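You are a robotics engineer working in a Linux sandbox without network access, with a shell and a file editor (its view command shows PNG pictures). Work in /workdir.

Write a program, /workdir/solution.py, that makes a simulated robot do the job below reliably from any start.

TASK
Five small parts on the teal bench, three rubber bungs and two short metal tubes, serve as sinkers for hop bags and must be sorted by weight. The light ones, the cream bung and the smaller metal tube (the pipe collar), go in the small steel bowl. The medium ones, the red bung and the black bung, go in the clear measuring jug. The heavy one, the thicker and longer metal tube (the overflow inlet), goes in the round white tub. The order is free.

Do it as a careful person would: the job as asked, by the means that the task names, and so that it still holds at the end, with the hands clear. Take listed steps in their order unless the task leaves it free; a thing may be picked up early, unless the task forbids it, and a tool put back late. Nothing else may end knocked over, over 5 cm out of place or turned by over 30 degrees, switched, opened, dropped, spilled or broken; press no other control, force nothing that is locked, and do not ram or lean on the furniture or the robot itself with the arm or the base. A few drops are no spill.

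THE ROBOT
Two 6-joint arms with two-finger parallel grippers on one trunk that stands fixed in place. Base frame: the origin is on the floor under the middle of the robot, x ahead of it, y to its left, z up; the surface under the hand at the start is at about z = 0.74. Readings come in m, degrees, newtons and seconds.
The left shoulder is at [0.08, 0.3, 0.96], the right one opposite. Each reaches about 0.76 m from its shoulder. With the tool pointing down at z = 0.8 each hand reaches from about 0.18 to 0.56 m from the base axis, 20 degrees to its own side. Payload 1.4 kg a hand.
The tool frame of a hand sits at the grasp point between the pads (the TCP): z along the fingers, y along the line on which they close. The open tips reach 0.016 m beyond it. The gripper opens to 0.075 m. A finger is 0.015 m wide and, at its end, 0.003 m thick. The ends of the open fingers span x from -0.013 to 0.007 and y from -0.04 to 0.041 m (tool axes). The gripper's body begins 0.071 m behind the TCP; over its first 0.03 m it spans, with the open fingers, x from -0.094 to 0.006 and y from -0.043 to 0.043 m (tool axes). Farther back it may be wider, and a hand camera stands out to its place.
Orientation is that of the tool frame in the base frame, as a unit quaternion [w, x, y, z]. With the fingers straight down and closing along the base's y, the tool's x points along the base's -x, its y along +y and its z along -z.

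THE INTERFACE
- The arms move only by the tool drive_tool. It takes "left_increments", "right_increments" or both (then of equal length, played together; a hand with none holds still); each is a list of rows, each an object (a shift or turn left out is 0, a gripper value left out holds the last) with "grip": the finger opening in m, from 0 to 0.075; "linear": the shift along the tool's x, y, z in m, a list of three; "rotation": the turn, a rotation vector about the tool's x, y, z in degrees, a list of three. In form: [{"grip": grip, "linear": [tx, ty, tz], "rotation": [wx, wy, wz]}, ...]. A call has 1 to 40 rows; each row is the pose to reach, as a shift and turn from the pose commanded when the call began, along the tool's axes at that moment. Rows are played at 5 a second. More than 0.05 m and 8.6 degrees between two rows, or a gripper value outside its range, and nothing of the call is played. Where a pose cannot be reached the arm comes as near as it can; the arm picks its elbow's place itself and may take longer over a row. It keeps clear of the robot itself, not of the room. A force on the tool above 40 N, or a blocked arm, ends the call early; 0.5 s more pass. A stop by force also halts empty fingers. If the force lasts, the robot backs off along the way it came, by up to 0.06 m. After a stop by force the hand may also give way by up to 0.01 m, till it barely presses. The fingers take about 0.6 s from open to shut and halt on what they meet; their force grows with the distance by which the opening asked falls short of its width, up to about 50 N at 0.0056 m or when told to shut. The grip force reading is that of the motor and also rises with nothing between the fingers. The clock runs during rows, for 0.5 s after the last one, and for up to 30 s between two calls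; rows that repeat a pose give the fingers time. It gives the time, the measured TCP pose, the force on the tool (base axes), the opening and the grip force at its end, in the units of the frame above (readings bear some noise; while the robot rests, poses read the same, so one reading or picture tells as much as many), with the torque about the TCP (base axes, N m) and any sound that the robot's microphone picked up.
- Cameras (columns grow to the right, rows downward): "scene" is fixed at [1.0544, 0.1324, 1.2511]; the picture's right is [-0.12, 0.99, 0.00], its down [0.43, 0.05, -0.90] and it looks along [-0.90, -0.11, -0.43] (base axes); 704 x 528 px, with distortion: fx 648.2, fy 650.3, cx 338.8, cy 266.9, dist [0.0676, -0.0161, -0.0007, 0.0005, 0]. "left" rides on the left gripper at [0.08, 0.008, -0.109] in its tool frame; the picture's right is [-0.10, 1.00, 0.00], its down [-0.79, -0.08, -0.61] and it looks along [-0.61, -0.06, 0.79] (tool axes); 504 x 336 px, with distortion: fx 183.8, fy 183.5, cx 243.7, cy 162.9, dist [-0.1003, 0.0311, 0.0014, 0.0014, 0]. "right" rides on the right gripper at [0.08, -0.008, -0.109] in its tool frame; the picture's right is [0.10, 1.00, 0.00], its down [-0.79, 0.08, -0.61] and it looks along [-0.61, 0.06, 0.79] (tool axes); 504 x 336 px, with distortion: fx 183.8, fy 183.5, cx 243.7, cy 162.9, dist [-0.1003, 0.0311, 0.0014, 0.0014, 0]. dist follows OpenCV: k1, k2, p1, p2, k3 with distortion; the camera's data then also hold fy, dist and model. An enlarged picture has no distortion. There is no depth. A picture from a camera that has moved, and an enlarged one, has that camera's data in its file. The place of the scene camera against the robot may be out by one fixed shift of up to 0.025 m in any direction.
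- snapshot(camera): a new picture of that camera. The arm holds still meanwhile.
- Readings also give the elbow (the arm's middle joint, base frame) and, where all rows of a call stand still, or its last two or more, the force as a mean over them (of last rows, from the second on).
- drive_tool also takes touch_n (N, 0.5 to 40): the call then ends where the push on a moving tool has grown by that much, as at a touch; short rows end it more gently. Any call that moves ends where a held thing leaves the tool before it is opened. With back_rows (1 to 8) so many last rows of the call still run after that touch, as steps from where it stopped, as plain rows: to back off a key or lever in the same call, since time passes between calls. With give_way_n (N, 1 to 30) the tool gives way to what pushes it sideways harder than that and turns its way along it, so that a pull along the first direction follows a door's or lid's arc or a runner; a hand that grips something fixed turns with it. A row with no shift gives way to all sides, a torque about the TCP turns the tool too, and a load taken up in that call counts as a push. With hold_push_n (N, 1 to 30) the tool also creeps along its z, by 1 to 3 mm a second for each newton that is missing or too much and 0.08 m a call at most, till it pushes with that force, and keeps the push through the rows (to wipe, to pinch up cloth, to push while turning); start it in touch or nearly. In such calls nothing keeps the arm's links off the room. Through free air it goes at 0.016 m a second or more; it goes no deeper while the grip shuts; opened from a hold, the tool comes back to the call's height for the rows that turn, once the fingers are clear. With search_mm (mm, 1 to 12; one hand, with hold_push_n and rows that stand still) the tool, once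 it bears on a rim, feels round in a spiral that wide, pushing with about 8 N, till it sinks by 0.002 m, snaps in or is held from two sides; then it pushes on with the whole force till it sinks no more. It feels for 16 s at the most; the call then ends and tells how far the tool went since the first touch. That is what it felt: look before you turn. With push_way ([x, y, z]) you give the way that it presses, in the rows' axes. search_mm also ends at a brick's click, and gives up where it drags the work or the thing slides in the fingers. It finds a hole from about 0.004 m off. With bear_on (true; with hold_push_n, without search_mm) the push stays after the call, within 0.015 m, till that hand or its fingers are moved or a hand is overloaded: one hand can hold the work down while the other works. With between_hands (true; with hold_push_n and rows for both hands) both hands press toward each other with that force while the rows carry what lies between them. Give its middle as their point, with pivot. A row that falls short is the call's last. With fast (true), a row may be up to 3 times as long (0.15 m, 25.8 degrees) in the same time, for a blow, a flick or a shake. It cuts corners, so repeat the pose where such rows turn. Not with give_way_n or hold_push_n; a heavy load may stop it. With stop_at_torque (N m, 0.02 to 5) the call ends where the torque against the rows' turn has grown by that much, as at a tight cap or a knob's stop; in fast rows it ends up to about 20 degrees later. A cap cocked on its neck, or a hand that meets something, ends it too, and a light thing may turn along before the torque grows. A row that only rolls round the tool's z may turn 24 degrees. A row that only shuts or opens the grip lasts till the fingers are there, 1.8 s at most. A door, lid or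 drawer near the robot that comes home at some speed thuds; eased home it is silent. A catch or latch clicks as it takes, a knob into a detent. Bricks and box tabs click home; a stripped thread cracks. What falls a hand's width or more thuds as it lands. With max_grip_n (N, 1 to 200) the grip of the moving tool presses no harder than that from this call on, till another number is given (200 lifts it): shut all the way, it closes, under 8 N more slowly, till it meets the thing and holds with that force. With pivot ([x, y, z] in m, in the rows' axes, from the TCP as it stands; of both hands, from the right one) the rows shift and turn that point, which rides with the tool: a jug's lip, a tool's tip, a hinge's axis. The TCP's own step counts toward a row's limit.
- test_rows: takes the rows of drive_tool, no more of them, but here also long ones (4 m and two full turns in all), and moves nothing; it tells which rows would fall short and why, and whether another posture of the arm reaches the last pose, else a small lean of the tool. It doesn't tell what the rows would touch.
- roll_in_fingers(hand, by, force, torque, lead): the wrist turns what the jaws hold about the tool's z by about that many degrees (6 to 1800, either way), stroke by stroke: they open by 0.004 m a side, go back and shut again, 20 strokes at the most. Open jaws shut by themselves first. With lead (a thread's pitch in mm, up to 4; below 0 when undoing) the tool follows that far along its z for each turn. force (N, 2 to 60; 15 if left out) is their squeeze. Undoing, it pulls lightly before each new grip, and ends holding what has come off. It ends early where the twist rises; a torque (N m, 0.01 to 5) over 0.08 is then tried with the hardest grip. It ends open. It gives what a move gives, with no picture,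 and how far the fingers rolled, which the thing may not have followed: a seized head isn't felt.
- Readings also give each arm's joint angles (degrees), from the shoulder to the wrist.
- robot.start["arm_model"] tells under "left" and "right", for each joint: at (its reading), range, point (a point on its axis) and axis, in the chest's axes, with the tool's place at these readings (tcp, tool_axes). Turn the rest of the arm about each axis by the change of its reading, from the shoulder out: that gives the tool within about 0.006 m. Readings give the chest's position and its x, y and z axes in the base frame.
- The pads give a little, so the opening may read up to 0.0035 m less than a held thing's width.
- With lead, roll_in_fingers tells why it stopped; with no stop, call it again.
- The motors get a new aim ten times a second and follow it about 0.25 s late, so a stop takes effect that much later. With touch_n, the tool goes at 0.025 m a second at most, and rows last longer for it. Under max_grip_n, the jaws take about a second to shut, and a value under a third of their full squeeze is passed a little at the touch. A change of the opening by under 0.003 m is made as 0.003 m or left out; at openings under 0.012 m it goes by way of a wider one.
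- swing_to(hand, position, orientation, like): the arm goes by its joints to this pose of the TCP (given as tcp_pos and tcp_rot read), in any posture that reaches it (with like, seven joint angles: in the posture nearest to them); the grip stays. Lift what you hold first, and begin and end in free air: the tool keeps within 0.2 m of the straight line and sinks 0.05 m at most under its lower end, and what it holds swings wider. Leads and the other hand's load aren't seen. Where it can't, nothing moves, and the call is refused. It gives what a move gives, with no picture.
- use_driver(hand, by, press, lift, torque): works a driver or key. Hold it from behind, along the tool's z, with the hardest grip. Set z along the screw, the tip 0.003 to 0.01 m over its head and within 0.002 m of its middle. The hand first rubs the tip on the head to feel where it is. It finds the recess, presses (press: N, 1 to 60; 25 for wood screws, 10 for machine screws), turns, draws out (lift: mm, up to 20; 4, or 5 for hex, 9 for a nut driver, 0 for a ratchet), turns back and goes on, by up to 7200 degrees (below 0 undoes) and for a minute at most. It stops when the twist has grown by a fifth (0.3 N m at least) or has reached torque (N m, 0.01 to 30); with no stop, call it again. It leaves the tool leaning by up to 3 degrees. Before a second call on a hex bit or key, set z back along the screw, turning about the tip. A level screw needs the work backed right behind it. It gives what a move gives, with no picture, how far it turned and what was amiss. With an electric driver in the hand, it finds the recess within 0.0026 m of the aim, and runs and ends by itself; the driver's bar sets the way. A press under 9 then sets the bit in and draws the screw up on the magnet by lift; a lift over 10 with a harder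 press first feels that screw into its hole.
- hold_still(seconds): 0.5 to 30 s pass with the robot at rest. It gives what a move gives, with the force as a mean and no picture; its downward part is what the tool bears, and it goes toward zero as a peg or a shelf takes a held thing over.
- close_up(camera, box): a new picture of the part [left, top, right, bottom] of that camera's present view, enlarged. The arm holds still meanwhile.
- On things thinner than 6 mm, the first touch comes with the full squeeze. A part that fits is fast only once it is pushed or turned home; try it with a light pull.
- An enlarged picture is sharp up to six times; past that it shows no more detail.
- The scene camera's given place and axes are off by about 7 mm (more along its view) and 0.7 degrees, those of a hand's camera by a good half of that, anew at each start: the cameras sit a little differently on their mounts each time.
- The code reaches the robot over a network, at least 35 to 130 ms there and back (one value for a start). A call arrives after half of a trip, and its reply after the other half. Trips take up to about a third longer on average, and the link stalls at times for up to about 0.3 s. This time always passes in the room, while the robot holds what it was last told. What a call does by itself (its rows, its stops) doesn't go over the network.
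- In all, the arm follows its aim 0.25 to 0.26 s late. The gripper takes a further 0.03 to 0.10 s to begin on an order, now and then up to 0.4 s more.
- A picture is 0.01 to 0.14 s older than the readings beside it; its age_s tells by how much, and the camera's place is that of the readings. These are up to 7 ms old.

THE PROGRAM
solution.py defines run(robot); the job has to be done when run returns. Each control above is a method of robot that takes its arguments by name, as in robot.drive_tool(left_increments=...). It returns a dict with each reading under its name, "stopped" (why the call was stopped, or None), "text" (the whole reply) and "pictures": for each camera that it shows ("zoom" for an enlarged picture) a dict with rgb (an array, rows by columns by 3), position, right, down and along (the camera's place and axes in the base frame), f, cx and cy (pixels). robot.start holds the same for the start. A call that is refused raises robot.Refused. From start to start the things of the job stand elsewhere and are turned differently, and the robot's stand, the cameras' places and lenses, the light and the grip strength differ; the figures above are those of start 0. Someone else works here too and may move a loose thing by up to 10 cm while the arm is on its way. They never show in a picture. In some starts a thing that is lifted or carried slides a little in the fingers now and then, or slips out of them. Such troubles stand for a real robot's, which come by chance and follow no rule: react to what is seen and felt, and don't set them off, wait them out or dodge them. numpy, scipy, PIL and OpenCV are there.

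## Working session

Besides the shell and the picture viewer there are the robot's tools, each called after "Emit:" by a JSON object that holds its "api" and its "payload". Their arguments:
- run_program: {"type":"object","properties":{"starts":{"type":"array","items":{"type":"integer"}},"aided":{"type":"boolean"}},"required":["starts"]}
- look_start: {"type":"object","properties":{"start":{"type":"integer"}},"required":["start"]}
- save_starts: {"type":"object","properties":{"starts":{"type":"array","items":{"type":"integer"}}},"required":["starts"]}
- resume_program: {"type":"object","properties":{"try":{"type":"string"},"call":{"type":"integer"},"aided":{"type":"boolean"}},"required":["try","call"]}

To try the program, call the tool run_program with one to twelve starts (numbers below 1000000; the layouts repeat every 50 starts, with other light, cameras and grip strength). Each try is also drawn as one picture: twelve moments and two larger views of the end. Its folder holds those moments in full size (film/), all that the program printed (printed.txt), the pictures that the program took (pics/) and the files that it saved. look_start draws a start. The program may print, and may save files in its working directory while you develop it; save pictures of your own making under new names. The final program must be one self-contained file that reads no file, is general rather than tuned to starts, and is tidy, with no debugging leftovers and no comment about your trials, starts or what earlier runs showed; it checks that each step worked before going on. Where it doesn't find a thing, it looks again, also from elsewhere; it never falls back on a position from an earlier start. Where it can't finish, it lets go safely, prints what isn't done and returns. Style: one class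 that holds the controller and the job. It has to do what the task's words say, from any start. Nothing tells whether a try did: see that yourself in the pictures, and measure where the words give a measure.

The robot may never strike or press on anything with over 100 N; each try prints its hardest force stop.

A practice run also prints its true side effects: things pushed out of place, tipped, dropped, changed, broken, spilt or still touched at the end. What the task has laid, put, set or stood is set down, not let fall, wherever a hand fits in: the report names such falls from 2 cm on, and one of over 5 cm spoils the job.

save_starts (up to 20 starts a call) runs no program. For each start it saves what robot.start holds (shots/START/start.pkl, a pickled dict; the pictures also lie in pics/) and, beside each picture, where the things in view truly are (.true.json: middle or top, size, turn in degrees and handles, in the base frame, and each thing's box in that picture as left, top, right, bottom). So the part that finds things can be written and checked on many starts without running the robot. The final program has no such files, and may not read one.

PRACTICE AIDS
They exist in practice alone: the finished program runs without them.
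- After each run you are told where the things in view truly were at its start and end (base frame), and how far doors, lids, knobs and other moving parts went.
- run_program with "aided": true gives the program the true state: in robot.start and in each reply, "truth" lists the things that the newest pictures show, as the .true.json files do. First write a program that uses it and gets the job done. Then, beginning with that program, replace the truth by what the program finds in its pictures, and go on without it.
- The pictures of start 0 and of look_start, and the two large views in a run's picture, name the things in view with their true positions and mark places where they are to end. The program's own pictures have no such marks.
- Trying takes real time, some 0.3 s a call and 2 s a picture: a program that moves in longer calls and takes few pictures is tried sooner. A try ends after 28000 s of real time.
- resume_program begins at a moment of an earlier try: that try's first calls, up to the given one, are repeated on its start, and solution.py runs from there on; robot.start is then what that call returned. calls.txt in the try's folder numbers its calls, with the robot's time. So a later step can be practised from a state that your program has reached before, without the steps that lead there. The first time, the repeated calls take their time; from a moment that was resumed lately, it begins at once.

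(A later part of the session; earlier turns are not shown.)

View /tmp/s.png

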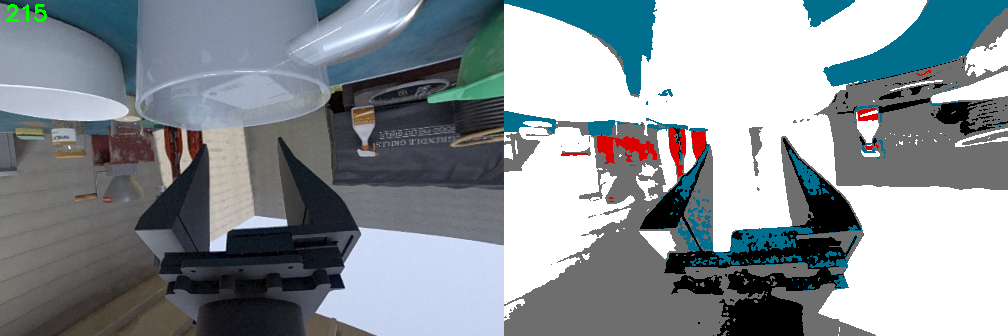

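```bash
cd /workdir; ls; cat src/build.sh; wc -l src/a_head.py src/b_class.py; cat src/a_head.py
```

```text
dev
pics
runs
shots
solution.py
src
start0
#!/bin/bash
# usage: build.sh final | build.sh MODE
cd /workdir/src
cat a_head.py b_class.py > sol.py
if [ "$1" = final ]; then cp sol.py ../solution.py; else (cat sol.py; echo "_MODE = '$1'; _DROP = ${2:-0}; _SHIFT = ${3:-0}; _PAST = ${4:-None}"; cat harness.py) > ../solution.py; fi
python -c "import ast;ast.parse(open('/workdir/solution.py').read())"
  447 src/a_head.py
  834 src/b_class.py
 1281 total
"""Sort five small parts into three vessels, guided by the two hand cameras.

The mottled bench top ties all pictures together, which corrects the arms' readings.
Parts and vessels are found and followed by their outlines against the teal bench.
Grasps, releases and paths are chosen on a height map of everything that was found.

A pose is [x, y, z, heading, pitch] in m and degrees: the fingers close level, across
the heading, and lean from straight down toward the heading by the pitch.
A place is [x, y, yaw] of a thing on the bench.
"""
from itertools import combinations, product
from types import SimpleNamespace

import cv2
import numpy as np
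from scipy.spatial.transform import Rotation

BENCH = 0.74
WORK_AREA = (0.168, 0.76, -0.58, 0.58)
BETWEEN_ARMS = (0.32, 0.0)

# Every thing is a cut cone. size: radius at the foot, radius at the head, length.
# looks, for shiny things: the same for the piece that doesn't mirror the bench, and that
# piece's rise over the middle. hollow: radii and heights of a vessel's inside.
VESSELS = {
    "steel bowl": dict(size=(0.030, 0.060, 0.046), looks=(0.060, 0.060, 0.002, 0.022),
                       hollow=((0.030, 0.045, 0.054, 0.058), (0.006, 0.014, 0.030, 0.046)),
                       margin=0.005),
    "measuring jug": dict(size=(0.050, 0.060, 0.145), hollow=((0.047, 0.057), (0.004, 0.145)),
                          margin=0.009),
    "white tub": dict(size=(0.069, 0.077, 0.085), hollow=((0.066, 0.074), (0.004, 0.085)),
                      margin=0.007),
}
HANDLE_REACH, SPOUT_REACH = 0.099, 0.075
UNKNOWN, TEAL, RED, LIGHT, DARK = range(5)
BUNG, TUBE = ("upright", "inverted", "lying"), ("lying",)
PARTS = {
    "cream bung": dict(size=(0.0148, 0.018, 0.028), postures=BUNG, colours=(LIGHT,),
                       goal="steel bowl"),
    "pipe collar": dict(size=(0.0087, 0.0087, 0.045), looks=(0.007, 0.007, 0.045, 0.001),
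                        postures=TUBE, colours=(LIGHT, DARK), goal="steel bowl"),
    "overflow inlet": dict(size=(0.013, 0.013, 0.075), looks=(0.0105, 0.0105, 0.075, 0.0015),
                           postures=TUBE, colours=(LIGHT, DARK), goal="white tub"),
    "black bung": dict(size=(0.020, 0.024, 0.028), postures=BUNG, colours=(DARK,),
                       goal="measuring jug"),
    "red bung": dict(size=(0.0175, 0.021, 0.028), postures=BUNG, colours=(RED,),
                     goal="measuring jug"),
}

# The robot. JOINTS: those of the seven readings that move.
# FINGER: z, rear x, front x and thickness of a finger in the tool frame.
JOINTS = [0, 1, 3, 4, 5, 6]
FINGER = np.array([(-0.066, 0.007, -0.094, 0.024), (-0.052, 0.007, -0.094, 0.024),
                   (-0.036, 0.007, -0.064, 0.016), (-0.018, 0.007, -0.042, 0.010),
                   (0.016, 0.005, -0.008, 0.003)])
WIDE_OPEN = 0.075
PLATFORM_FRONT, PLATFORM_TOP = 0.15, 0.85
# How far an arm may be off: six joint zeros, shift and tilt of its foot, shift and turn
# of its camera. Then how far a single view may be shifted and turned besides.
ERROR_SPREAD = np.r_[np.radians([1, 1, 1, 4, 4, 4]), 0.015, 0.010, 0.008, np.radians([1, 1]),
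                     [0.005] * 3, np.radians([0.4] * 3)]
VIEW_SPREAD = np.r_[[0.0007] * 3, np.radians([0.15] * 3)]

# Poses of the left hand; the right hand's are their mirror images.
PARK = (0.29, 0.42, 0.96, -5, 10)
LOOKOUTS = ((0.36, 0.30, 0.95, 0, 0), (0.50, 0.30, 0.97, 15, 27), (0.47, 0.10, 0.97, -30, 30),
            (0.30, 0.02, 0.96, -85, 5), (0.27, 0.06, 0.95, -20, -5), (0.34, 0.20, 0.97, 45, 5))

# The map of the bench's pattern.
CELL, PATCH = 0.002, 14
MAP = np.stack(np.meshgrid(np.arange(0.1, 0.9, CELL), np.arange(-0.64, 0.64, CELL), BENCH,
                           indexing="ij"), -1)[:, :, 0]

FLOOR_GAP = 0.003       # left between the bench or a vessel's floor and what is lowered
TRAVEL_MARGIN = 0.022   # kept from all things on the way
OVERHEAD = 0.93         # above everything on the bench
GRIP_FORCE = 30
TOUCH_FORCE = 6.5       # upward force that tells that a lowered hand rests on something


# ---------------------------------------------------------------- geometry

def batches(rows, most):
    return np.array_split(rows, (len(rows) - 1) // most + 1)


def unit(vectors):
    return vectors / (np.linalg.norm(vectors, axis=-1, keepdims=True) + 1e-12)


def turn(rotation_vectors):
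    return Rotation.from_rotvec(rotation_vectors).as_matrix()


def turn_between(first, second):
    """Rotation vectors, in base axes, that take the first frames to the second."""
    return Rotation.from_matrix(second @ np.swapaxes(first, -1, -2)).as_rotvec()


def cross_matrices(vectors):
    return np.cross(np.eye(3), vectors[:, None, :])


def directions(degrees):
    return np.stack([np.cos(np.radians(degrees)), np.sin(np.radians(degrees))], -1)


def tool_axes(poses):
    angles = np.c_[poses[:, 3], -poses[:, 4]]
    return Rotation.from_euler("ZY", angles, degrees=True).as_matrix() * [-1, 1, -1]


def polar(arm, point):
    """Distance and bearing of a point from the arm's foot."""
    x, y = np.asarray(point[:2]) - arm.foot[:2]
    return np.hypot(x, y), np.degrees(np.arctan2(y, x))


def forward(arm, joints):
    """Tool places and axes as the robot reads them, and the joints' axes and points."""
    frame = np.tile(np.eye(3), (len(joints), 1, 1))
    shift = np.zeros((len(joints), 3))
    axes, points = [], []
    for i in range(6):
        axes.append(frame @ arm.axis[i])
        points.append(frame @ arm.point[i] + shift)
        frame = frame @ turn(np.outer(joints[:, i] - arm.home[i], arm.axis[i]))
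        shift = points[i] - frame @ arm.point[i]
    return frame @ arm.tcp + shift, frame @ arm.tool, np.stack(axes, 1), np.stack(points, 1)


def inverse(arm, places, frames):
    """Joint angles, elbow up, at which the robot reads these tool poses, and the miss."""
    joints = np.tile(arm.home, (len(places), 1))
    bearings = np.arctan2(places[:, 1] - arm.foot[1], places[:, 0] - arm.foot[0])
    joints[:, 0] = bearings * arm.axis[0, 2]
    for _ in range(25):
        tcp, tool, axes, points = forward(arm, joints)
        error = np.c_[places - tcp, 0.2 * turn_between(tool, frames)]
        miss = np.linalg.norm(error, axis=1)
        if miss.max() < 2e-5:
            break
        slope = np.concatenate([np.cross(axes, tcp[:, None] - points), 0.2 * axes], 2)
        step = np.linalg.solve(slope @ slope.transpose(0, 2, 1) + 1e-4 * np.eye(6),
                               slope @ error[..., None])[..., 0]
        joints += step / np.maximum(1, np.abs(step).max(1, keepdims=True) / 0.4)
        joints[:, 2] = np.maximum(joints[:, 2], np.radians(20))
    return joints, miss


def true_tool(arm, joints, errors):
    """Where the tool really is at these joint readings."""
    tcp, tool = forward(arm, joints + errors[:6])[:2]
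    tilt = turn([errors[9], errors[10], 0])
    return (tcp - arm.foot) @ tilt.T + arm.foot + errors[6:9], tilt @ tool


def true_mount(arm, errors):
    """Place and axes of the hand's camera in the tool frame."""
    return arm.mount.place + errors[11:14], turn(errors[14:17]) @ arm.mount.axes


def true_camera(arm, joints, errors):
    tcp, tool = true_tool(arm, joints, errors)
    place, axes = true_mount(arm, errors)
    return tcp + tool @ place, tool @ axes


def joints_for(arm, poses):
    """Joint readings that truly give these poses, and whether each is in easy reach."""
    tilt = turn([arm.errors[9], arm.errors[10], 0])
    places = (poses[:, :3] - arm.foot - arm.errors[6:9]) @ tilt + arm.foot
    joints, miss = inverse(arm, places, tilt.T @ tool_axes(poses))
    joints -= arm.errors[:6]
    inside = (joints > arm.limits[:, 0]) & (joints < arm.limits[:, 1])
    return joints, inside.all(1) & (miss < 0.001)


def strain(arm, poses):
    """A cost for poses with a straight elbow, at which the arm sways; infinite out of reach."""
    joints, reached = joints_for(arm, poses)
    return np.where(reached, np.maximum(0, 70 - np.degrees(joints[:, 2])) ** 2 / 300, np.inf)


def box_points(x, y, z, spacing=0.011):
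    """Points round the edge of a rectangle at one z."""
    xs = np.linspace(*x, int(abs(x[1] - x[0]) / spacing) + 2)
    ys = np.linspace(*y, int(abs(y[1] - y[0]) / spacing) + 2)
    return [(a, b, z) for a, b in product(xs, ys) if a in x or b in y]


def hand_pieces(opening):
    """The hand as convex clouds of points in the tool frame: the fingers, rail and body
    (which its own camera sees), then the wrist and the camera on its stick."""
    finger = []
    for z in np.linspace(FINGER[0, 0], FINGER[-1, 0], 17):
        rear, front, thickness = (np.interp(z, FINGER[:, 0], FINGER[:, i]) for i in (1, 2, 3))
        finger += box_points((front, rear), (opening / 2, opening / 2 + thickness), z, 0.014)
    finger = np.array(finger)
    rail = [p for z in (-0.060, -0.082) for p in box_points((-0.094, 0.006), (-0.043, 0.043), z)]
    ring = directions(np.arange(0, 360, 30))
    body = [(x - 0.044, y, z) for x, y in 0.029 * ring for z in (-0.082, -0.11, -0.14)]
    wrist = [(x - 0.044, y, z) for x, y in 0.040 * ring for z in (-0.17, -0.20, -0.23)]
    wrist += box_points((-0.145, -0.08), (-0.035, 0.035), -0.135, 0.02)
    camera = [p for z in (-0.104, -0.14) for p in box_points((0.072, 0.106), (-0.022, 0.022), z)]
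    camera += box_points((-0.015, 0.07), (-0.012, 0.012), -0.117)
    return [np.array(piece) for piece in (finger, finger * [1, -1, 1], rail, body, wrist, camera)]


def solid(thing, places, posture):
    """Middles and axes (foot to head) of a thing at these places."""
    foot, head, length = thing.size
    if posture == "lying":
        slant = np.arctan2(head - foot, length)
        height = (foot + head) / 2 * np.cos(slant)
    else:
        slant = np.pi / 2 if posture == "upright" else -np.pi / 2
        height = length / 2
    ones = np.ones(len(places))
    return (np.c_[places[:, :2], (BENCH + height) * ones],
            np.c_[np.cos(slant) * directions(places[:, 2]), np.sin(slant) * ones])


def skin(part):
    """Points on the surface of a part where it now is."""
    (middle,), (axis,) = solid(part, part.place[None], part.posture)
    foot, head, length = part.size
    across = np.r_[directions(part.place[2] + 90), 0]
    ring = directions(np.arange(0, 360, 30)) @ [across, np.cross(axis, across)]
    return np.concatenate([middle + (s - 0.5) * length * axis + (foot + s * (head - foot)) * ring
                           for s in np.linspace(0, 1, 5)])


def tallness(thing):
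    return 2 * thing.size[1] if thing.posture == "lying" else thing.size[2]


def gap_to(thing, xy):
    """Level distance of points from a thing's footprint; below zero within a round one."""
    offset = xy - thing.place[:2]
    if thing.posture != "lying":
        return np.hypot(offset[..., 0], offset[..., 1]) - thing.size[1]
    along = np.abs(offset @ directions(thing.place[2])) - thing.size[2] / 2
    across = np.abs(offset @ directions(thing.place[2] + 90)) - thing.size[1]
    return np.hypot(np.maximum(along, 0), np.maximum(across, 0))


# ---------------------------------------------------------------- pictures

def project(view, points):
    """Pixels of points in a view; what lies behind the camera falls far outside."""
    local = (points - view.place) @ view.axes
    depth = np.maximum(local[..., 2], 1e-4)
    x, y = local[..., 0] / depth, local[..., 1] / depth
    square = np.minimum(x * x + y * y, 4.5)
    k1, k2, p1, p2, k3 = view.distortion
    stretch = 1 + square * (k1 + square * (k2 + square * k3))
    x, y = np.clip(x, -9, 9), np.clip(y, -9, 9)
    return np.stack([x * stretch + 2 * p1 * x * y + p2 * (square + 2 * x * x),
                     y * stretch + 2 * p2 * x * y + p1 * (square + 2 * y * y)],
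                    -1) * view.focal + view.centre


def labels_at(view, pixels):
    height, width = view.labels.shape
    columns = np.clip(pixels[..., 0] + 0.5, 0, width - 1).astype(np.intp)
    rows = np.clip(pixels[..., 1] + 0.5, 0, height - 1).astype(np.intp)
    return view.labels[rows, columns]


def sample(image, pixels):
    return cv2.remap(image, pixels.astype(np.float32), None, cv2.INTER_LINEAR)


def classify(rgb):
    """How teal each pixel is (above zero on the bench), and its colour label."""
    smooth = cv2.GaussianBlur(rgb.astype(np.float32), (0, 0), 0.8) + 4
    red, green, blue = np.moveaxis(smooth, 2, 0)
    teal = np.log((green + blue) / (2 * red))
    bluish = blue > 0.95 * green
    sure = bluish & (teal > 0.35)
    if sure.sum() < 500:
        return teal - 0.3, np.full(teal.shape, UNKNOWN, np.uint8)
    teal -= np.median(teal[sure]) - 0.33
    brightness = green / np.median(green[sure])
    labels = np.where(brightness > 1.5, LIGHT, DARK).astype(np.uint8)
    labels[teal < -0.7] = RED
    # Strong colours bleed over their edges, so next to them the line is drawn half way.
    teal -= np.minimum(0, (cv2.erode(teal, np.ones((7, 7))) + 0.33) / 2)
    labels[bluish & (teal > 0)] = TEAL
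    labels[(brightness < 0.5) & (np.abs(teal - 0.05) < 0.2)] = UNKNOWN
    return teal, labels


def draw_pattern(view):
    """Lay the bench's pattern, as this view shows it, out on the map."""
    bench = cv2.morphologyEx(np.uint8(view.labels == TEAL), cv2.MORPH_OPEN, np.ones((5, 5)))
    bench = cv2.erode(bench, np.ones((7, 7))).astype(np.float32)
    pixels = project(view, MAP)
    sharp = ((MAP - view.place) ** 2).sum(-1) < view.place[2] - BENCH
    view.cover = np.float32(sharp & (sample(bench, pixels) > 0.5))

    def blur(image, width):
        return (cv2.GaussianBlur(image * view.cover, (0, 0), width)
                / (cv2.GaussianBlur(view.cover, (0, 0), width) + 1e-6))

    teal = sample(view.teal, pixels)
    band = (blur(teal, 1) - blur(teal, 6)) * view.cover
    view.pattern = band / (np.sqrt(blur(band * band, 10)) + 0.005)


def match_patterns(first, second, reach, stride):
    """Rays, in each camera's own axes, to spots of the bench that both views show."""
    size = (2 * PATCH + 1,) * 2
    usable = (cv2.blur(first.cover, size) > 0.75) & (cv2.blur(second.cover, size) > 0.6)
    border = PATCH + reach
    inner = slice(border, -border, stride)
    spots = []
    for i, j in border + stride * np.argwhere(usable[inner, inner]):
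        patch = first.pattern[i - PATCH:i + PATCH + 1, j - PATCH:j + PATCH + 1]
        field = second.pattern[i - border:i + border + 1, j - border:j + border + 1]
        fit = cv2.matchTemplate(field, patch, cv2.TM_CCORR_NORMED)
        a, b = np.unravel_index(fit.argmax(), fit.shape)
        if fit[a, b] > 0.55 and 0 < min(a, b) and max(a, b) < 2 * reach:
            fine = [0.5 * (low - high) / (low - 2 * peak + high - 1e-9)
                    for low, peak, high in (fit[a - 1:a + 2, b], fit[a, b - 1:b + 2])]
            shift = (np.array([a, b]) + fine - reach) * CELL
            spots.append((MAP[i, j], MAP[i, j] + np.r_[shift, 0]))
    if len(spots) < 4:
        return None
    spots = np.array(spots)
    return SimpleNamespace(first=first, second=second,
                           rays=unit((spots[:, 0] - first.place) @ first.axes),
                           twins=unit((spots[:, 1] - second.place) @ second.axes))


def match_misfit(match):
    """By what angle the matched rays miss each other on the bench, and the slope of that
    to the shift and turn of both cameras."""
    first, second = match.first, match.second
    rays, twins = match.rays @ first.axes.T, match.twins @ second.axes.T
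    sights = rays * (BENCH - first.place[2]) / rays[:, 2:]
    slide = np.eye(3) - rays[:, :, None] * [0, 0, 1] / rays[:, 2:, None]
    back = first.place + sights - second.place
    seen = unit(back)
    swing = ((np.eye(3) - seen[:, :, None] * seen[:, None, :])
             / np.linalg.norm(back, axis=1)[:, None, None])
    return seen - twins, np.concatenate([swing @ slide, -swing @ slide @ cross_matrices(sights),
                                         -swing, cross_matrices(twins)], 2)


def outline(view, thing, places, posture, count):
    """A thing's outline from the camera, for each place: points on it, their outward
    normals, their shares of its length and the size of a pixel there."""
    middles, axes = solid(thing, places, posture)
    foot, head, length, rise = thing.looks
    middles[:, 2] += rise
    eye = view.place - middles
    height = (eye * axes).sum(1, keepdims=True)
    toward = eye - height * axes
    limit = np.arccos(np.clip((foot + (head - foot) * (height / length + 0.5))
                              / (np.linalg.norm(toward, axis=1, keepdims=True) + 1e-9), -1, 1))
    steps = (np.arange(count) + 0.5) / count
    near, far = limit * (2 * steps - 1), limit + 2 * (np.pi - limit) * steps
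    angles = np.stack([np.where(height < -length / 2, far, near),
                       np.where(height > length / 2, far, near),
                       limit + 0 * steps, -limit + 0 * steps], 1)[..., None]
    along = np.stack([0 * steps, 0 * steps + 1, steps, steps])[..., None]
    toward, axes = unit(toward)[:, None, None], axes[:, None, None]
    spokes = (along - 0.5) * length * axes + (foot + (head - foot) * along) * (
        np.cos(angles) * toward + np.sin(angles) * np.cross(axes, toward))
    sights = spokes - eye[:, None, None]
    distances = np.linalg.norm(sights, axis=-1, keepdims=True)
    normals = np.cross(np.gradient(spokes, axis=2), sights) / distances ** 2
    shares = np.linalg.norm(normals, axis=-1)
    normals *= (np.sign((normals * spokes).sum(-1)) / (shares + 1e-12))[..., None]
    shares[:, 2:] *= ((limit > 0) & (limit < np.pi))[..., None]
    shares /= shares.sum((1, 2), keepdims=True)
    rows = len(places)
    return ((view.place + sights).reshape(rows, -1, 3), normals.reshape(rows, -1, 3),
            shares.reshape(rows, -1), distances.reshape(rows, -1) / view.focal[0])


def evidence(view, thing, places, posture, slack=0.002, count=8):
    """The shares of a thing's outline that a view bears out, belies and shows at all:
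    for each place, at the foot, at the head and on both flanks."""
    points, normals, shares, pixel = outline(view, thing, places, posture, count)
    shares *= pixel < thing.looks[0] / 2.5
    step = normals * (slack + pixel)[..., None]
    inner = labels_at(view, project(view, points - step))
    outer = labels_at(view, project(view, points + step))
    tests = ((inner > TEAL) & (outer == TEAL), inner == TEAL,
             (inner != UNKNOWN) & (outer != UNKNOWN))
    return (shares * tests).reshape(3, -1, 4, count).sum(-1)


def rate(views, thing, places, posture, slack=0.002, count=8):
    """How well the views agree with a thing at each place: 1 at best."""
    borne, belied, shown = sum(evidence(view, thing, places, posture, slack, count)
                               for view in views)
    open_end = ((shown - borne) / (shown + 0.02))[:, :2].max(1) * (posture == "lying")
    return (borne - 1.5 * belied).sum(1) / (shown.sum(1) + 0.2) - 0.25 * open_end


def refine(views, thing, place, posture):
    """Fit a thing's place to the edges between it and the bench."""
    place = place.copy()
    offsets = np.arange(-6, 6.1, 0.5)
    for tolerance in (4, 2, 1, 1):
        normal, pull = np.diag([1e4, 1e4, 10, 2]), np.zeros(4)
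        for view in views:
            points, normals, shares, pixel = (
                values[0] for values in outline(view, thing, place[None], posture, 12))
            spacing = np.clip(pixel, 0.0007, thing.looks[0] / 6)
            pixels = project(view, points[:, None]
                             + normals[:, None] * (spacing[:, None] * offsets)[..., None])
            teal, labels = sample(view.teal, pixels), labels_at(view, pixels)
            edge = ((teal[:, 2:-3] <= 0) & (teal[:, 3:-2] > 0)
                    & (labels[:, :-5] > TEAL) & (labels[:, 5:] == TEAL))
            index = np.where(edge, np.abs(offsets[2:-3] + 0.25), np.inf).argmin(1) + 2
            inner, outer = (teal[np.arange(len(teal)), index + i] for i in (0, 1))
            crossing = np.clip(inner / (inner - outer - 1e-9), 0, 1)
            misfit = spacing * (offsets[index] + 0.5 * crossing)
            spread = 0.5 * pixel + 0.0004
            weight = 12 * shares * edge.any(1) / (spread ** 2 + (misfit / tolerance) ** 2)
            lever = points[:, :2] - place[:2]
            twist = lever[:, 0] * normals[:, 1] - lever[:, 1] * normals[:, 0]
            slope = np.c_[normals[:, :2], twist * (posture == "lying"), pixel]
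            normal += slope.T @ (slope * weight[:, None])
            pull += slope.T @ (weight * misfit)
        step = np.linalg.solve(normal, pull)
        place += [step[0], step[1], np.degrees(step[2])]
    return place


def handle_gaps(views, middle):
    """For each bearing from the jug's middle, in steps of 5 degrees: the angle to the
    nearest bearing at which the views leave room for its handle."""
    bearings = np.arange(0, 360, 5)
    bar = np.array([(0.092, z) for z in np.linspace(0.05, 0.11, 5)] + [(0.078, 0.126)])
    points = np.zeros((len(bearings), len(bar), 3))
    points[..., :2] = middle + directions(bearings)[:, None] * bar[:, :1]
    points[..., 2] = BENCH + bar[:, 1]
    belied = sum((labels_at(view, project(view, points)) == TEAL).mean(1) for view in views)
    possible = bearings[belied < belied.min() + 0.4]
    return np.abs((bearings[:, None] - possible + 180) % 360 - 180).min(1)
```

```bash
cd /workdir; sed -n 1,420p src/b_class.py
```

```text
def camera(arm, place, axes):
    return SimpleNamespace(place=place, axes=axes, **arm.lens)


def camera_axes(picture):
    axes = np.transpose([picture[key] for key in ("right", "down", "along")])
    return Rotation.from_matrix(axes).as_matrix()


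def find_tips(arm, views):
    """The fingertips in the tool frame, each with the pixel at which the views show it."""
    teal = np.percentile([view.teal for view in views], 90, axis=0).astype(np.float32)
    steps = np.arange(-16, 16, 0.25)
    tips, tops = [], []
    for side in (-1, 1):
        tip = np.array([0.004, side * (views[0].opening / 2 + 0.0025), 0.0155])
        guess = project(camera(arm, *true_mount(arm, arm.errors)), tip)
        finger = sample(teal, guess + np.stack(np.meshgrid(steps, steps), -1)) < 0
        top = finger.any(1).argmax()
        if 0 < top < len(steps) - 12 and 0 < finger[top + 12].sum() < 40:
            tips.append((tip, guess + [steps[finger[top + 12]].mean(), steps[top]]))
            tops.append(steps[top])
    return tips if tips and np.ptp(tops) < 3 else []


def hide_hand(view):
    """Mark the hand, what it holds and the picture's border as telling nothing."""
    arm = view.arm
    own = camera(arm, *true_mount(arm, arm.errors))
    hidden = np.zeros_like(view.labels)
    for piece in hand_pieces(view.opening)[:4] + ([arm.load.points] if arm.load else []):
        cv2.fillConvexPoly(hidden, cv2.convexHull(project(own, piece).astype(np.int32)), 1)
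    hidden[[0, -1]] = hidden[:, [0, -1]] = 1
    view.labels[cv2.dilate(hidden, np.ones((9, 9))) > 0] = UNKNOWN


def near_edge(views):
    """The x from which on the views show teal bench."""
    labels = np.array([labels_at(view, project(view, MAP[:, 200:-200])) for view in views])
    teal, shown = (labels == TEAL).sum((0, 2)), (labels != UNKNOWN).sum((0, 2))
    return MAP[np.argmax(teal > 0.5 * shown), 0, 0]


def hide_floor(view, edge):
    """Mark all that is seen short of the bench's near edge as telling nothing."""
    pixels = np.indices(view.labels.shape)[::-1].reshape(2, -1).T
    sights = cv2.undistortPoints(((pixels - view.centre) / view.focal)[:, None], np.eye(3),
                                 np.array(view.distortion))[:, 0]
    inward = np.cross([edge + 0.004, 0, BENCH] - view.place, [0, 1, 0]) @ view.axes
    view.labels[(sights @ inward[:2] + inward[2] < 0).reshape(view.labels.shape)] = UNKNOWN


def arm_misfit(arm, views, errors):
    """How badly these errors of an arm explain its views, in spreads; six per view first."""
    places, axes = true_camera(arm, np.array([view.joints for view in views]), errors)
    strays = np.c_[[view.place for view in views] - places,
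                   turn_between(axes, np.array([view.axes for view in views]))]
    own = camera(arm, *true_mount(arm, errors))
    tips = [project(own, tip) - pixel for tip, pixel in arm.tips]
    home = true_tool(arm, arm.home[None], errors)[0][0] - arm.tcp
    return np.r_[(strays / VIEW_SPREAD).ravel(), np.ravel(tips) / 0.7, home / 0.005,
                 errors / ERROR_SPREAD]


# ---------------------------------------------------------------- the controller

class Sorter:
    """Controls both arms and does the job. A step that fails raises RuntimeError."""

    def __init__(self, robot):
        self.robot = robot
        self.reading = robot.start
        self.arms = [self.new_arm("left", 1), self.new_arm("right", -1)]
        self.vessels = {name: self.new_thing(name, **facts) for name, facts in VESSELS.items()}
        self.parts = [self.new_thing(name, **facts) for name, facts in PARTS.items()]
        self.jug = self.vessels["measuring jug"]
        self.things = sorted([*self.vessels.values(), *self.parts], key=lambda t: -t.size[1])
        self.survey, self.views, self.edge = [], [], None

    def new_arm(self, name, side):
        """An arm's joints, its camera, its errors as far as known and what it holds."""
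        model, picture = self.reading["arm_model"][name], self.reading["pictures"][name]
        chest = np.array(self.reading["chest position"])
        chest_axes = np.array(self.reading["chest axes"])
        points = chest + np.array(model["point"])[JOINTS] @ chest_axes
        limits = np.array(model["range"])[JOINTS] + [6, -6]
        limits[2, 0] = 35
        arm = SimpleNamespace(
            name=name, side=side, home=np.radians(model["at"])[JOINTS], limits=np.radians(limits),
            point=points, foot=points[0], axis=unit(np.array(model["axis"])[JOINTS] @ chest_axes),
            tcp=chest + model["tcp"] @ chest_axes,
            tool=Rotation.from_matrix((model["tool_axes"] @ chest_axes).T).as_matrix(),
            lens=dict(focal=np.array([picture["f"], picture["fy"]]), distortion=picture["dist"],
                      centre=np.array([picture["cx"], picture["cy"]])),
            errors=np.zeros(len(ERROR_SPREAD)), tips=[], load=None)
        tcp, tool = self.tool(arm)
        arm.mount = SimpleNamespace(place=(picture["position"] - tcp) @ tool,
                                    axes=tool.T @ camera_axes(picture))
        return arm

    @staticmethod
    def new_thing(name, size, looks=None, postures=("upright",), colours=(), **facts):
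        """A vessel or part. Its state is lost, found (on the bench), held or sorted."""
        return SimpleNamespace(name=name, size=size, looks=looks or (*size, 0), shiny=bool(looks),
                               postures=postures, posture=postures[0], colours=colours,
                               state="lost", place=None, origin=None, views=[], **facts)

    # ------------------------------------------------------------ readings and moves

    def tool(self, arm):
        """The tool's place and axes as the robot reads them."""
        w, x, y, z = self.reading[f"{arm.name}_tcp_rot"]
        return (np.array(self.reading[f"{arm.name}_tcp_pos"]),
                Rotation.from_quat([x, y, z, w]).as_matrix())

    def joints(self, arm):
        tcp, tool = self.tool(arm)
        return inverse(arm, tcp[None], tool[None])[0]

    def pose(self, arm):
        """The hand's true pose."""
        (tcp,), (tool,) = true_tool(arm, self.joints(arm), arm.errors)
        heading = np.degrees(np.arctan2(-tool[0, 1], tool[1, 1]))
        pitch = np.degrees(np.arctan2(tool[:2, 2] @ directions(heading), -tool[2, 2]))
        return np.r_[tcp, heading, pitch]

    def opening(self, arm):
        return self.reading[f"{arm.name}_gripper_width"]

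    def load_middle(self, arm):
        (tcp,), (tool,) = true_tool(arm, self.joints(arm), arm.errors)
        return tcp + tool @ arm.load.points.mean(0)

    def rows(self, arm, joints):
        """Rows from where the tool is read, so that each call makes up for the last one's lag."""
        tcp, tool = self.tool(arm)
        places, frames = forward(arm, joints)[:2]
        turns = np.degrees(turn_between(tool, frames) @ tool)
        return [dict(linear=shift.tolist(), rotation=rotation.tolist())
                for shift, rotation in zip((places - tcp) @ tool, turns)]

    def allowed(self, arm, poses):
        """Whether the arm can go through these poses and stay clear of the robot."""
        joints, reached = joints_for(arm, poses)
        if not reached.all():
            return False
        rows = self.rows(arm, joints[np.linspace(0, len(joints) - 1, 16).astype(int)])
        return "fall short" not in self.robot.test_rows(**{f"{arm.name}_increments": rows})["text"]

    def play(self, arm, rows, **options):
        """One call of the drive, checked for a lost load and for a stop."""
        self.reading = self.robot.drive_tool(**{f"{arm.name}_increments": rows}, **options)
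        if arm.load and self.opening(arm) < arm.load.width / 2:
            part = self.unload(arm, "lost")
            raise RuntimeError(f"the {part.name} slipped out of the fingers")
        if "out of reach" in self.reading["text"]:
            raise RuntimeError(f"the {arm.name} arm fell short")
        if self.reading["stopped"]:
            raise RuntimeError(f"the {arm.name} arm was stopped: {self.reading['stopped']}")

    def drive(self, arm, poses):
        """Go through these poses with a soft start and stop, and slowly with a load."""
        joints = np.r_[self.joints(arm), joints_for(arm, poses)[0]]
        places, frames = forward(arm, joints)[:2]
        shifts = np.linalg.norm(np.diff(places, axis=0), axis=1)
        turns = np.c_[np.linalg.norm(turn_between(frames[:-1], frames[1:]), axis=1),
                      np.abs(np.diff(joints, axis=0))].max(1)
        efforts = np.maximum(shifts / (0.03 if arm.load else 0.04), np.degrees(turns) / 7)
        marks = np.r_[0, np.cumsum(efforts + 1e-6)]
        phases = np.linspace(0, np.pi, int(1.6 * marks[-1]) + 2)[1:]
        stops = marks[-1] * (1 - np.cos(phases)) / 2
        joints = np.transpose([np.interp(stops, marks, column) for column in joints.T])
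        for leg in batches(joints, 35):
            rows = self.rows(arm, leg)
            self.play(arm, rows + rows[-1:])

    def grip(self, arm, opening):
        self.play(arm, [dict(grip=float(opening))] * 3, max_grip_n=GRIP_FORCE)

    def rise(self, arm, least=0.0):
        """Go straight up till the hand and its load are clear of all things."""
        pose = self.pose(arm)
        top = max(self.clear_heights(pose[None], self.bulk(arm))[0], pose[2] + least)
        if top > pose[2] + 0.005:
            column = np.linspace(pose, np.r_[pose[:2], top, pose[3:]], 9)[1:]
            self.drive(arm, np.array([self.within_reach(arm, step) for step in column]))

    def travel(self, arm, goal, cruise=0.0):
        """Go to the goal above all things, and on the way no lower than cruise."""
        self.rise(arm)
        for path in self.routes(arm, goal, cruise):
            if self.allowed(arm, path):
                self.drive(arm, path)
                return
        raise RuntimeError(f"the {arm.name} arm has no clear way")

    def descend(self, arm, goal):
        """Lower straight to the goal in short steps, till it is there or rests on something."""
        for _ in range(int((self.pose(arm)[2] - goal[2]) / 0.008) + 8):
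            pose = self.pose(arm)
            above, beside = pose[2] - goal[2], np.linalg.norm(pose[:2] - goal[:2])
            if abs(above) < 0.0015 and beside < 0.002:
                return
            step = goal.copy()
            step[2] = max(goal[2], pose[2] - (0.012 if beside < 0.004 else 0.004))
            self.drive(arm, step[None])
            if self.reading[f"{arm.name}_force"][2] > TOUCH_FORCE:
                pose = self.pose(arm)
                pose[2] += max(0.002, pose[2] - step[2])
                self.drive(arm, pose[None])
                return

    def park(self, arm):
        goal = np.multiply(PARK, [1, arm.side, 1, arm.side, 1])
        if np.linalg.norm(self.pose(arm)[:3] - goal[:3]) > 0.04:
            self.travel(arm, goal, OVERHEAD)

    def other(self, arm):
        return next(other for other in self.arms if other is not arm)

    # ------------------------------------------------------------ seeing

    def steady_picture(self, arm):
        """A picture of the hand's camera, taken once the arm has stopped swaying."""
        for _ in range(4):
            picture = self.robot.snapshot(camera=arm.name)["pictures"][arm.name]
            tcp, tool = self.tool(arm)
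            if np.linalg.norm(picture["position"] - tcp - tool @ arm.mount.place) < 0.0015:
                break
            self.play(arm, [{}] * 3)
        return picture

    def new_view(self, arm, picture=None):
        """A picture's colour labels, with the true place and axes of its camera."""
        picture = picture or self.steady_picture(arm)
        tool = camera_axes(picture) @ arm.mount.axes.T
        joints = inverse(arm, (picture["position"] - tool @ arm.mount.place)[None], tool[None])[0]
        (place,), (axes,) = true_camera(arm, joints, arm.errors)
        view = camera(arm, place, axes)
        view.arm, view.joints, view.opening = arm, joints[0], self.opening(arm)
        view.teal, view.labels = classify(picture["rgb"])
        return view

    def tie(self, free, pairs, reach, stride):
        """Match pairs of views, and fit the free views' poses and their arms' errors to that."""
        matches = [match for pair in pairs if (match := match_patterns(*pair, reach, stride))]
        arms = [arm for arm in self.arms if any(view.arm is arm for view in free)]
        unknowns = [(arm, len(ERROR_SPREAD)) for arm in arms] + [(view, 6) for view in free]
        ends = np.cumsum([count for _, count in unknowns])
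        columns = {id(item): np.arange(end - count, end)
                   for (item, count), end in zip(unknowns, ends)}
        fixed = ends[-1] + np.arange(6)
        for tolerance in 0.004 * np.maximum(1, reach / 2.0 ** np.arange(1, 7)):
            normal, pull = np.zeros((ends[-1] + 6,) * 2), np.zeros(ends[-1] + 6)
            for match in matches:
                misfit, slope = match_misfit(match)
                weight = tolerance / (tolerance ** 2 + (misfit ** 2).sum(1, keepdims=True))
                slope = (slope * weight[..., None]).reshape(-1, 12)
                both = np.r_[columns.get(id(match.first), fixed),
                             columns.get(id(match.second), fixed)]
                normal[np.ix_(both, both)] += slope.T @ slope
                pull[both] -= slope.T @ (misfit * weight).ravel()
            for arm in arms:
                views = [view for view in self.views + free if view.arm is arm]
                misfit = arm_misfit(arm, views, arm.errors)
                slope = np.zeros((len(misfit), len(pull)))
                for column, nudge in zip(columns[id(arm)], 1e-5 * np.eye(len(ERROR_SPREAD))):
                    slope[:, column] = (arm_misfit(arm, views, arm.errors + nudge) - misfit) / 1e-5
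                for i, view in enumerate(views):
                    slope[6 * i + np.arange(6), columns.get(id(view), fixed)] = 1 / VIEW_SPREAD
                normal += slope.T @ slope
                pull -= slope.T @ misfit
            step = np.linalg.solve(normal[:-6, :-6], pull[:-6])
            for arm in arms:
                arm.errors = arm.errors + step[columns[id(arm)]]
            for view in free:
                shift, rotation = step[columns[id(view)]].reshape(2, 3)
                view.place, view.axes = view.place + shift, turn(rotation) @ view.axes
        for view in free:
            draw_pattern(view)
        return matches

    def calibrate(self):
        """Look the bench over with both hands; learn the arms' errors and find all things."""
        views = [self.new_view(arm, self.robot.start["pictures"][arm.name]) for arm in self.arms]
        for arm in self.arms:
            for lookout in self.lookouts(arm):
                self.attempt(self.travel, arm, lookout)
                views.append(self.new_view(arm))
            self.attempt(self.park, arm)
            arm.tips = find_tips(arm, [view for view in views if view.arm is arm])
        for view in views:
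            draw_pattern(view)
        for reach in (30, 12, 4):
            self.tie(views, combinations(views, 2), reach, 20)
        self.edge = near_edge(views)
        for view in views:
            hide_hand(view)
            hide_floor(view, self.edge)
        self.survey, self.views = views, list(views)
        for thing in self.things:
            thing.views = list(views)
            self.seek(thing)
            if thing.state == "found":
                thing.origin = thing.place[:2].copy()

    @staticmethod
    def lookouts(arm):
        return np.multiply(LOOKOUTS, [1, arm.side, 1, arm.side, 1])

    def look(self, arm):
        """Take a picture, tie it to the earlier ones and bring all things up to date.
        Shiny things seen from low down mirror the bench, so such a view tells nothing of them."""
        view = self.new_view(arm)
        draw_pattern(view)
        partners = sorted(self.views, key=lambda old: -np.vdot(old.cover, view.cover))[:4]
        for reach in (9, 3):
            matches = self.tie([view], [(view, old) for old in partners], reach, 12)
        hide_hand(view)
        hide_floor(view, self.edge)
        if sum(len(match.rays) for match in matches) > 30:
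            self.views.append(view)
            del self.views[len(self.survey):-45]
        for thing in self.things:
            if thing.shiny and view.place[2] < BENCH + 0.085:
                continue
            if thing.state == "found":
                self.follow(thing, view)
            elif thing.state == "lost":
                thing.views = thing.views[-5:] + [view]
                self.seek(thing)
        return view

    def follow(self, thing, view):
        """Check a thing against a new view: it is there still, has been moved or is gone."""
        sight = view.place - np.r_[thing.place[:2], BENCH]
        if unit(sight)[2] < 0.45 and np.linalg.norm(sight) > 0.2:
            return
        borne, belied, _ = evidence(view, thing, thing.place[None], thing.posture).sum((1, 2))
        if belied > 0.15:
            stays = rate([view], thing, thing.place[None], thing.posture)[0]
            score, place, posture = self.search(thing, [view], 0.12)
            moved = np.linalg.norm(place[:2] - thing.place[:2])
            if score > max(stays + 0.15, min(0.5, 0.25 + 25 * moved)):
                thing.views = [view]
                self.settle(thing, place, posture)
                return
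            if belied > borne:
                thing.state, thing.views = "lost", []
                return
        if borne > 0.2:
            thing.views = thing.views[-7:] + [view]
            place = refine(thing.views, thing, thing.place, thing.posture)
            self.settle(thing, place, thing.posture)
            if len(thing.views) < 5:  # So few views leave its posture in doubt.
                self.locate(thing, thing.views, 0.012)

    def seek(self, thing):
        """Search a lost thing's views, round its last place first."""
        if thing.place is not None and self.locate(thing, thing.views, 0.12):
            return
        if len(thing.views) > 2:
            self.locate(thing, thing.views, None)

    def locate(self, thing, views, within, least=0.45):
        """Search these views for a thing, and take its place from them if they show it."""
        score, place, posture = self.search(thing, views, within)
        if score > least:
            thing.views = list(views)
            self.settle(thing, place, posture)
        return score > least

    def settle(self, thing, place, posture):
        """Note where a thing stands; what is in it goes along."""
        for part in self.parts:
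            if part.state == "sorted" and part.goal == thing.name:
                part.place[:2] += place[:2] - thing.place[:2]
        thing.state, thing.place, thing.posture = "found", place, posture
        if thing is self.jug:
            moved = thing.origin is None or np.linalg.norm(place[:2] - thing.origin) > 0.012
            thing.handle = (handle_gaps(thing.views, place[:2]) if moved
                            else handle_gaps(self.survey, thing.origin))

    def search(self, thing, views, within):
        """The best score, place and posture for a thing within a distance of its last place,
        or anywhere."""
        radius = thing.looks[0]
        step = max(0.003, radius / 8)
        x0, x1, y0, y1 = WORK_AREA
        grid = np.moveaxis(np.mgrid[x0:x1:step, y0:y1:step], 0, -1)
        vacant = np.ones(grid.shape[:2], bool)
        if within:
            vacant &= np.linalg.norm(grid - thing.place[:2], axis=-1) < within
        for other in self.things:
            if other is not thing and other.state == "found":
                vacant &= gap_to(other, grid) > radius / 3
        best = -np.inf, thing.place, thing.posture
        for posture in thing.postures:
            level = solid(thing, np.zeros((1, 3)), posture)[0][0, 2] + thing.looks[3]
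            points = np.dstack([grid, np.full(vacant.shape, level)])
            labels = np.array([labels_at(view, project(view, points)) for view in views])
            filled = (labels == TEAL).sum(0) <= 0.25 * (labels > TEAL).sum(0)
            depth = step * cv2.distanceTransform(np.uint8(filled), cv2.DIST_L2, 5)
            likely = (vacant & np.isin(labels, thing.colours or (RED, LIGHT, DARK)).any(0)
                      & (depth > 0.5 * radius) & (depth < 1.4 * radius + step))
            yaws = np.arange(0, 360 if posture != thing.postures[0] else 180, 15)
            yaws = yaws if posture == "lying" else yaws[:1]
            places = np.c_[np.repeat(grid[likely], len(yaws), 0), np.tile(yaws, likely.sum())]
            if not len(places):
                continue
            rough = np.concatenate([rate(views, thing, some, posture, step, 4)
                                    for some in batches(places, 1000)])
            places = places[np.argsort(-rough)[:300]]
            scores = rate(views, thing, places, posture, step) - self.doubt(thing, places, posture)
            place = refine(views, thing, places[scores.argmax()], posture)
            (score,) = (rate(views, thing, place[None], posture)
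                        - self.doubt(thing, place[None], posture))
            if score > best[0]:
                best = score, place, posture
```

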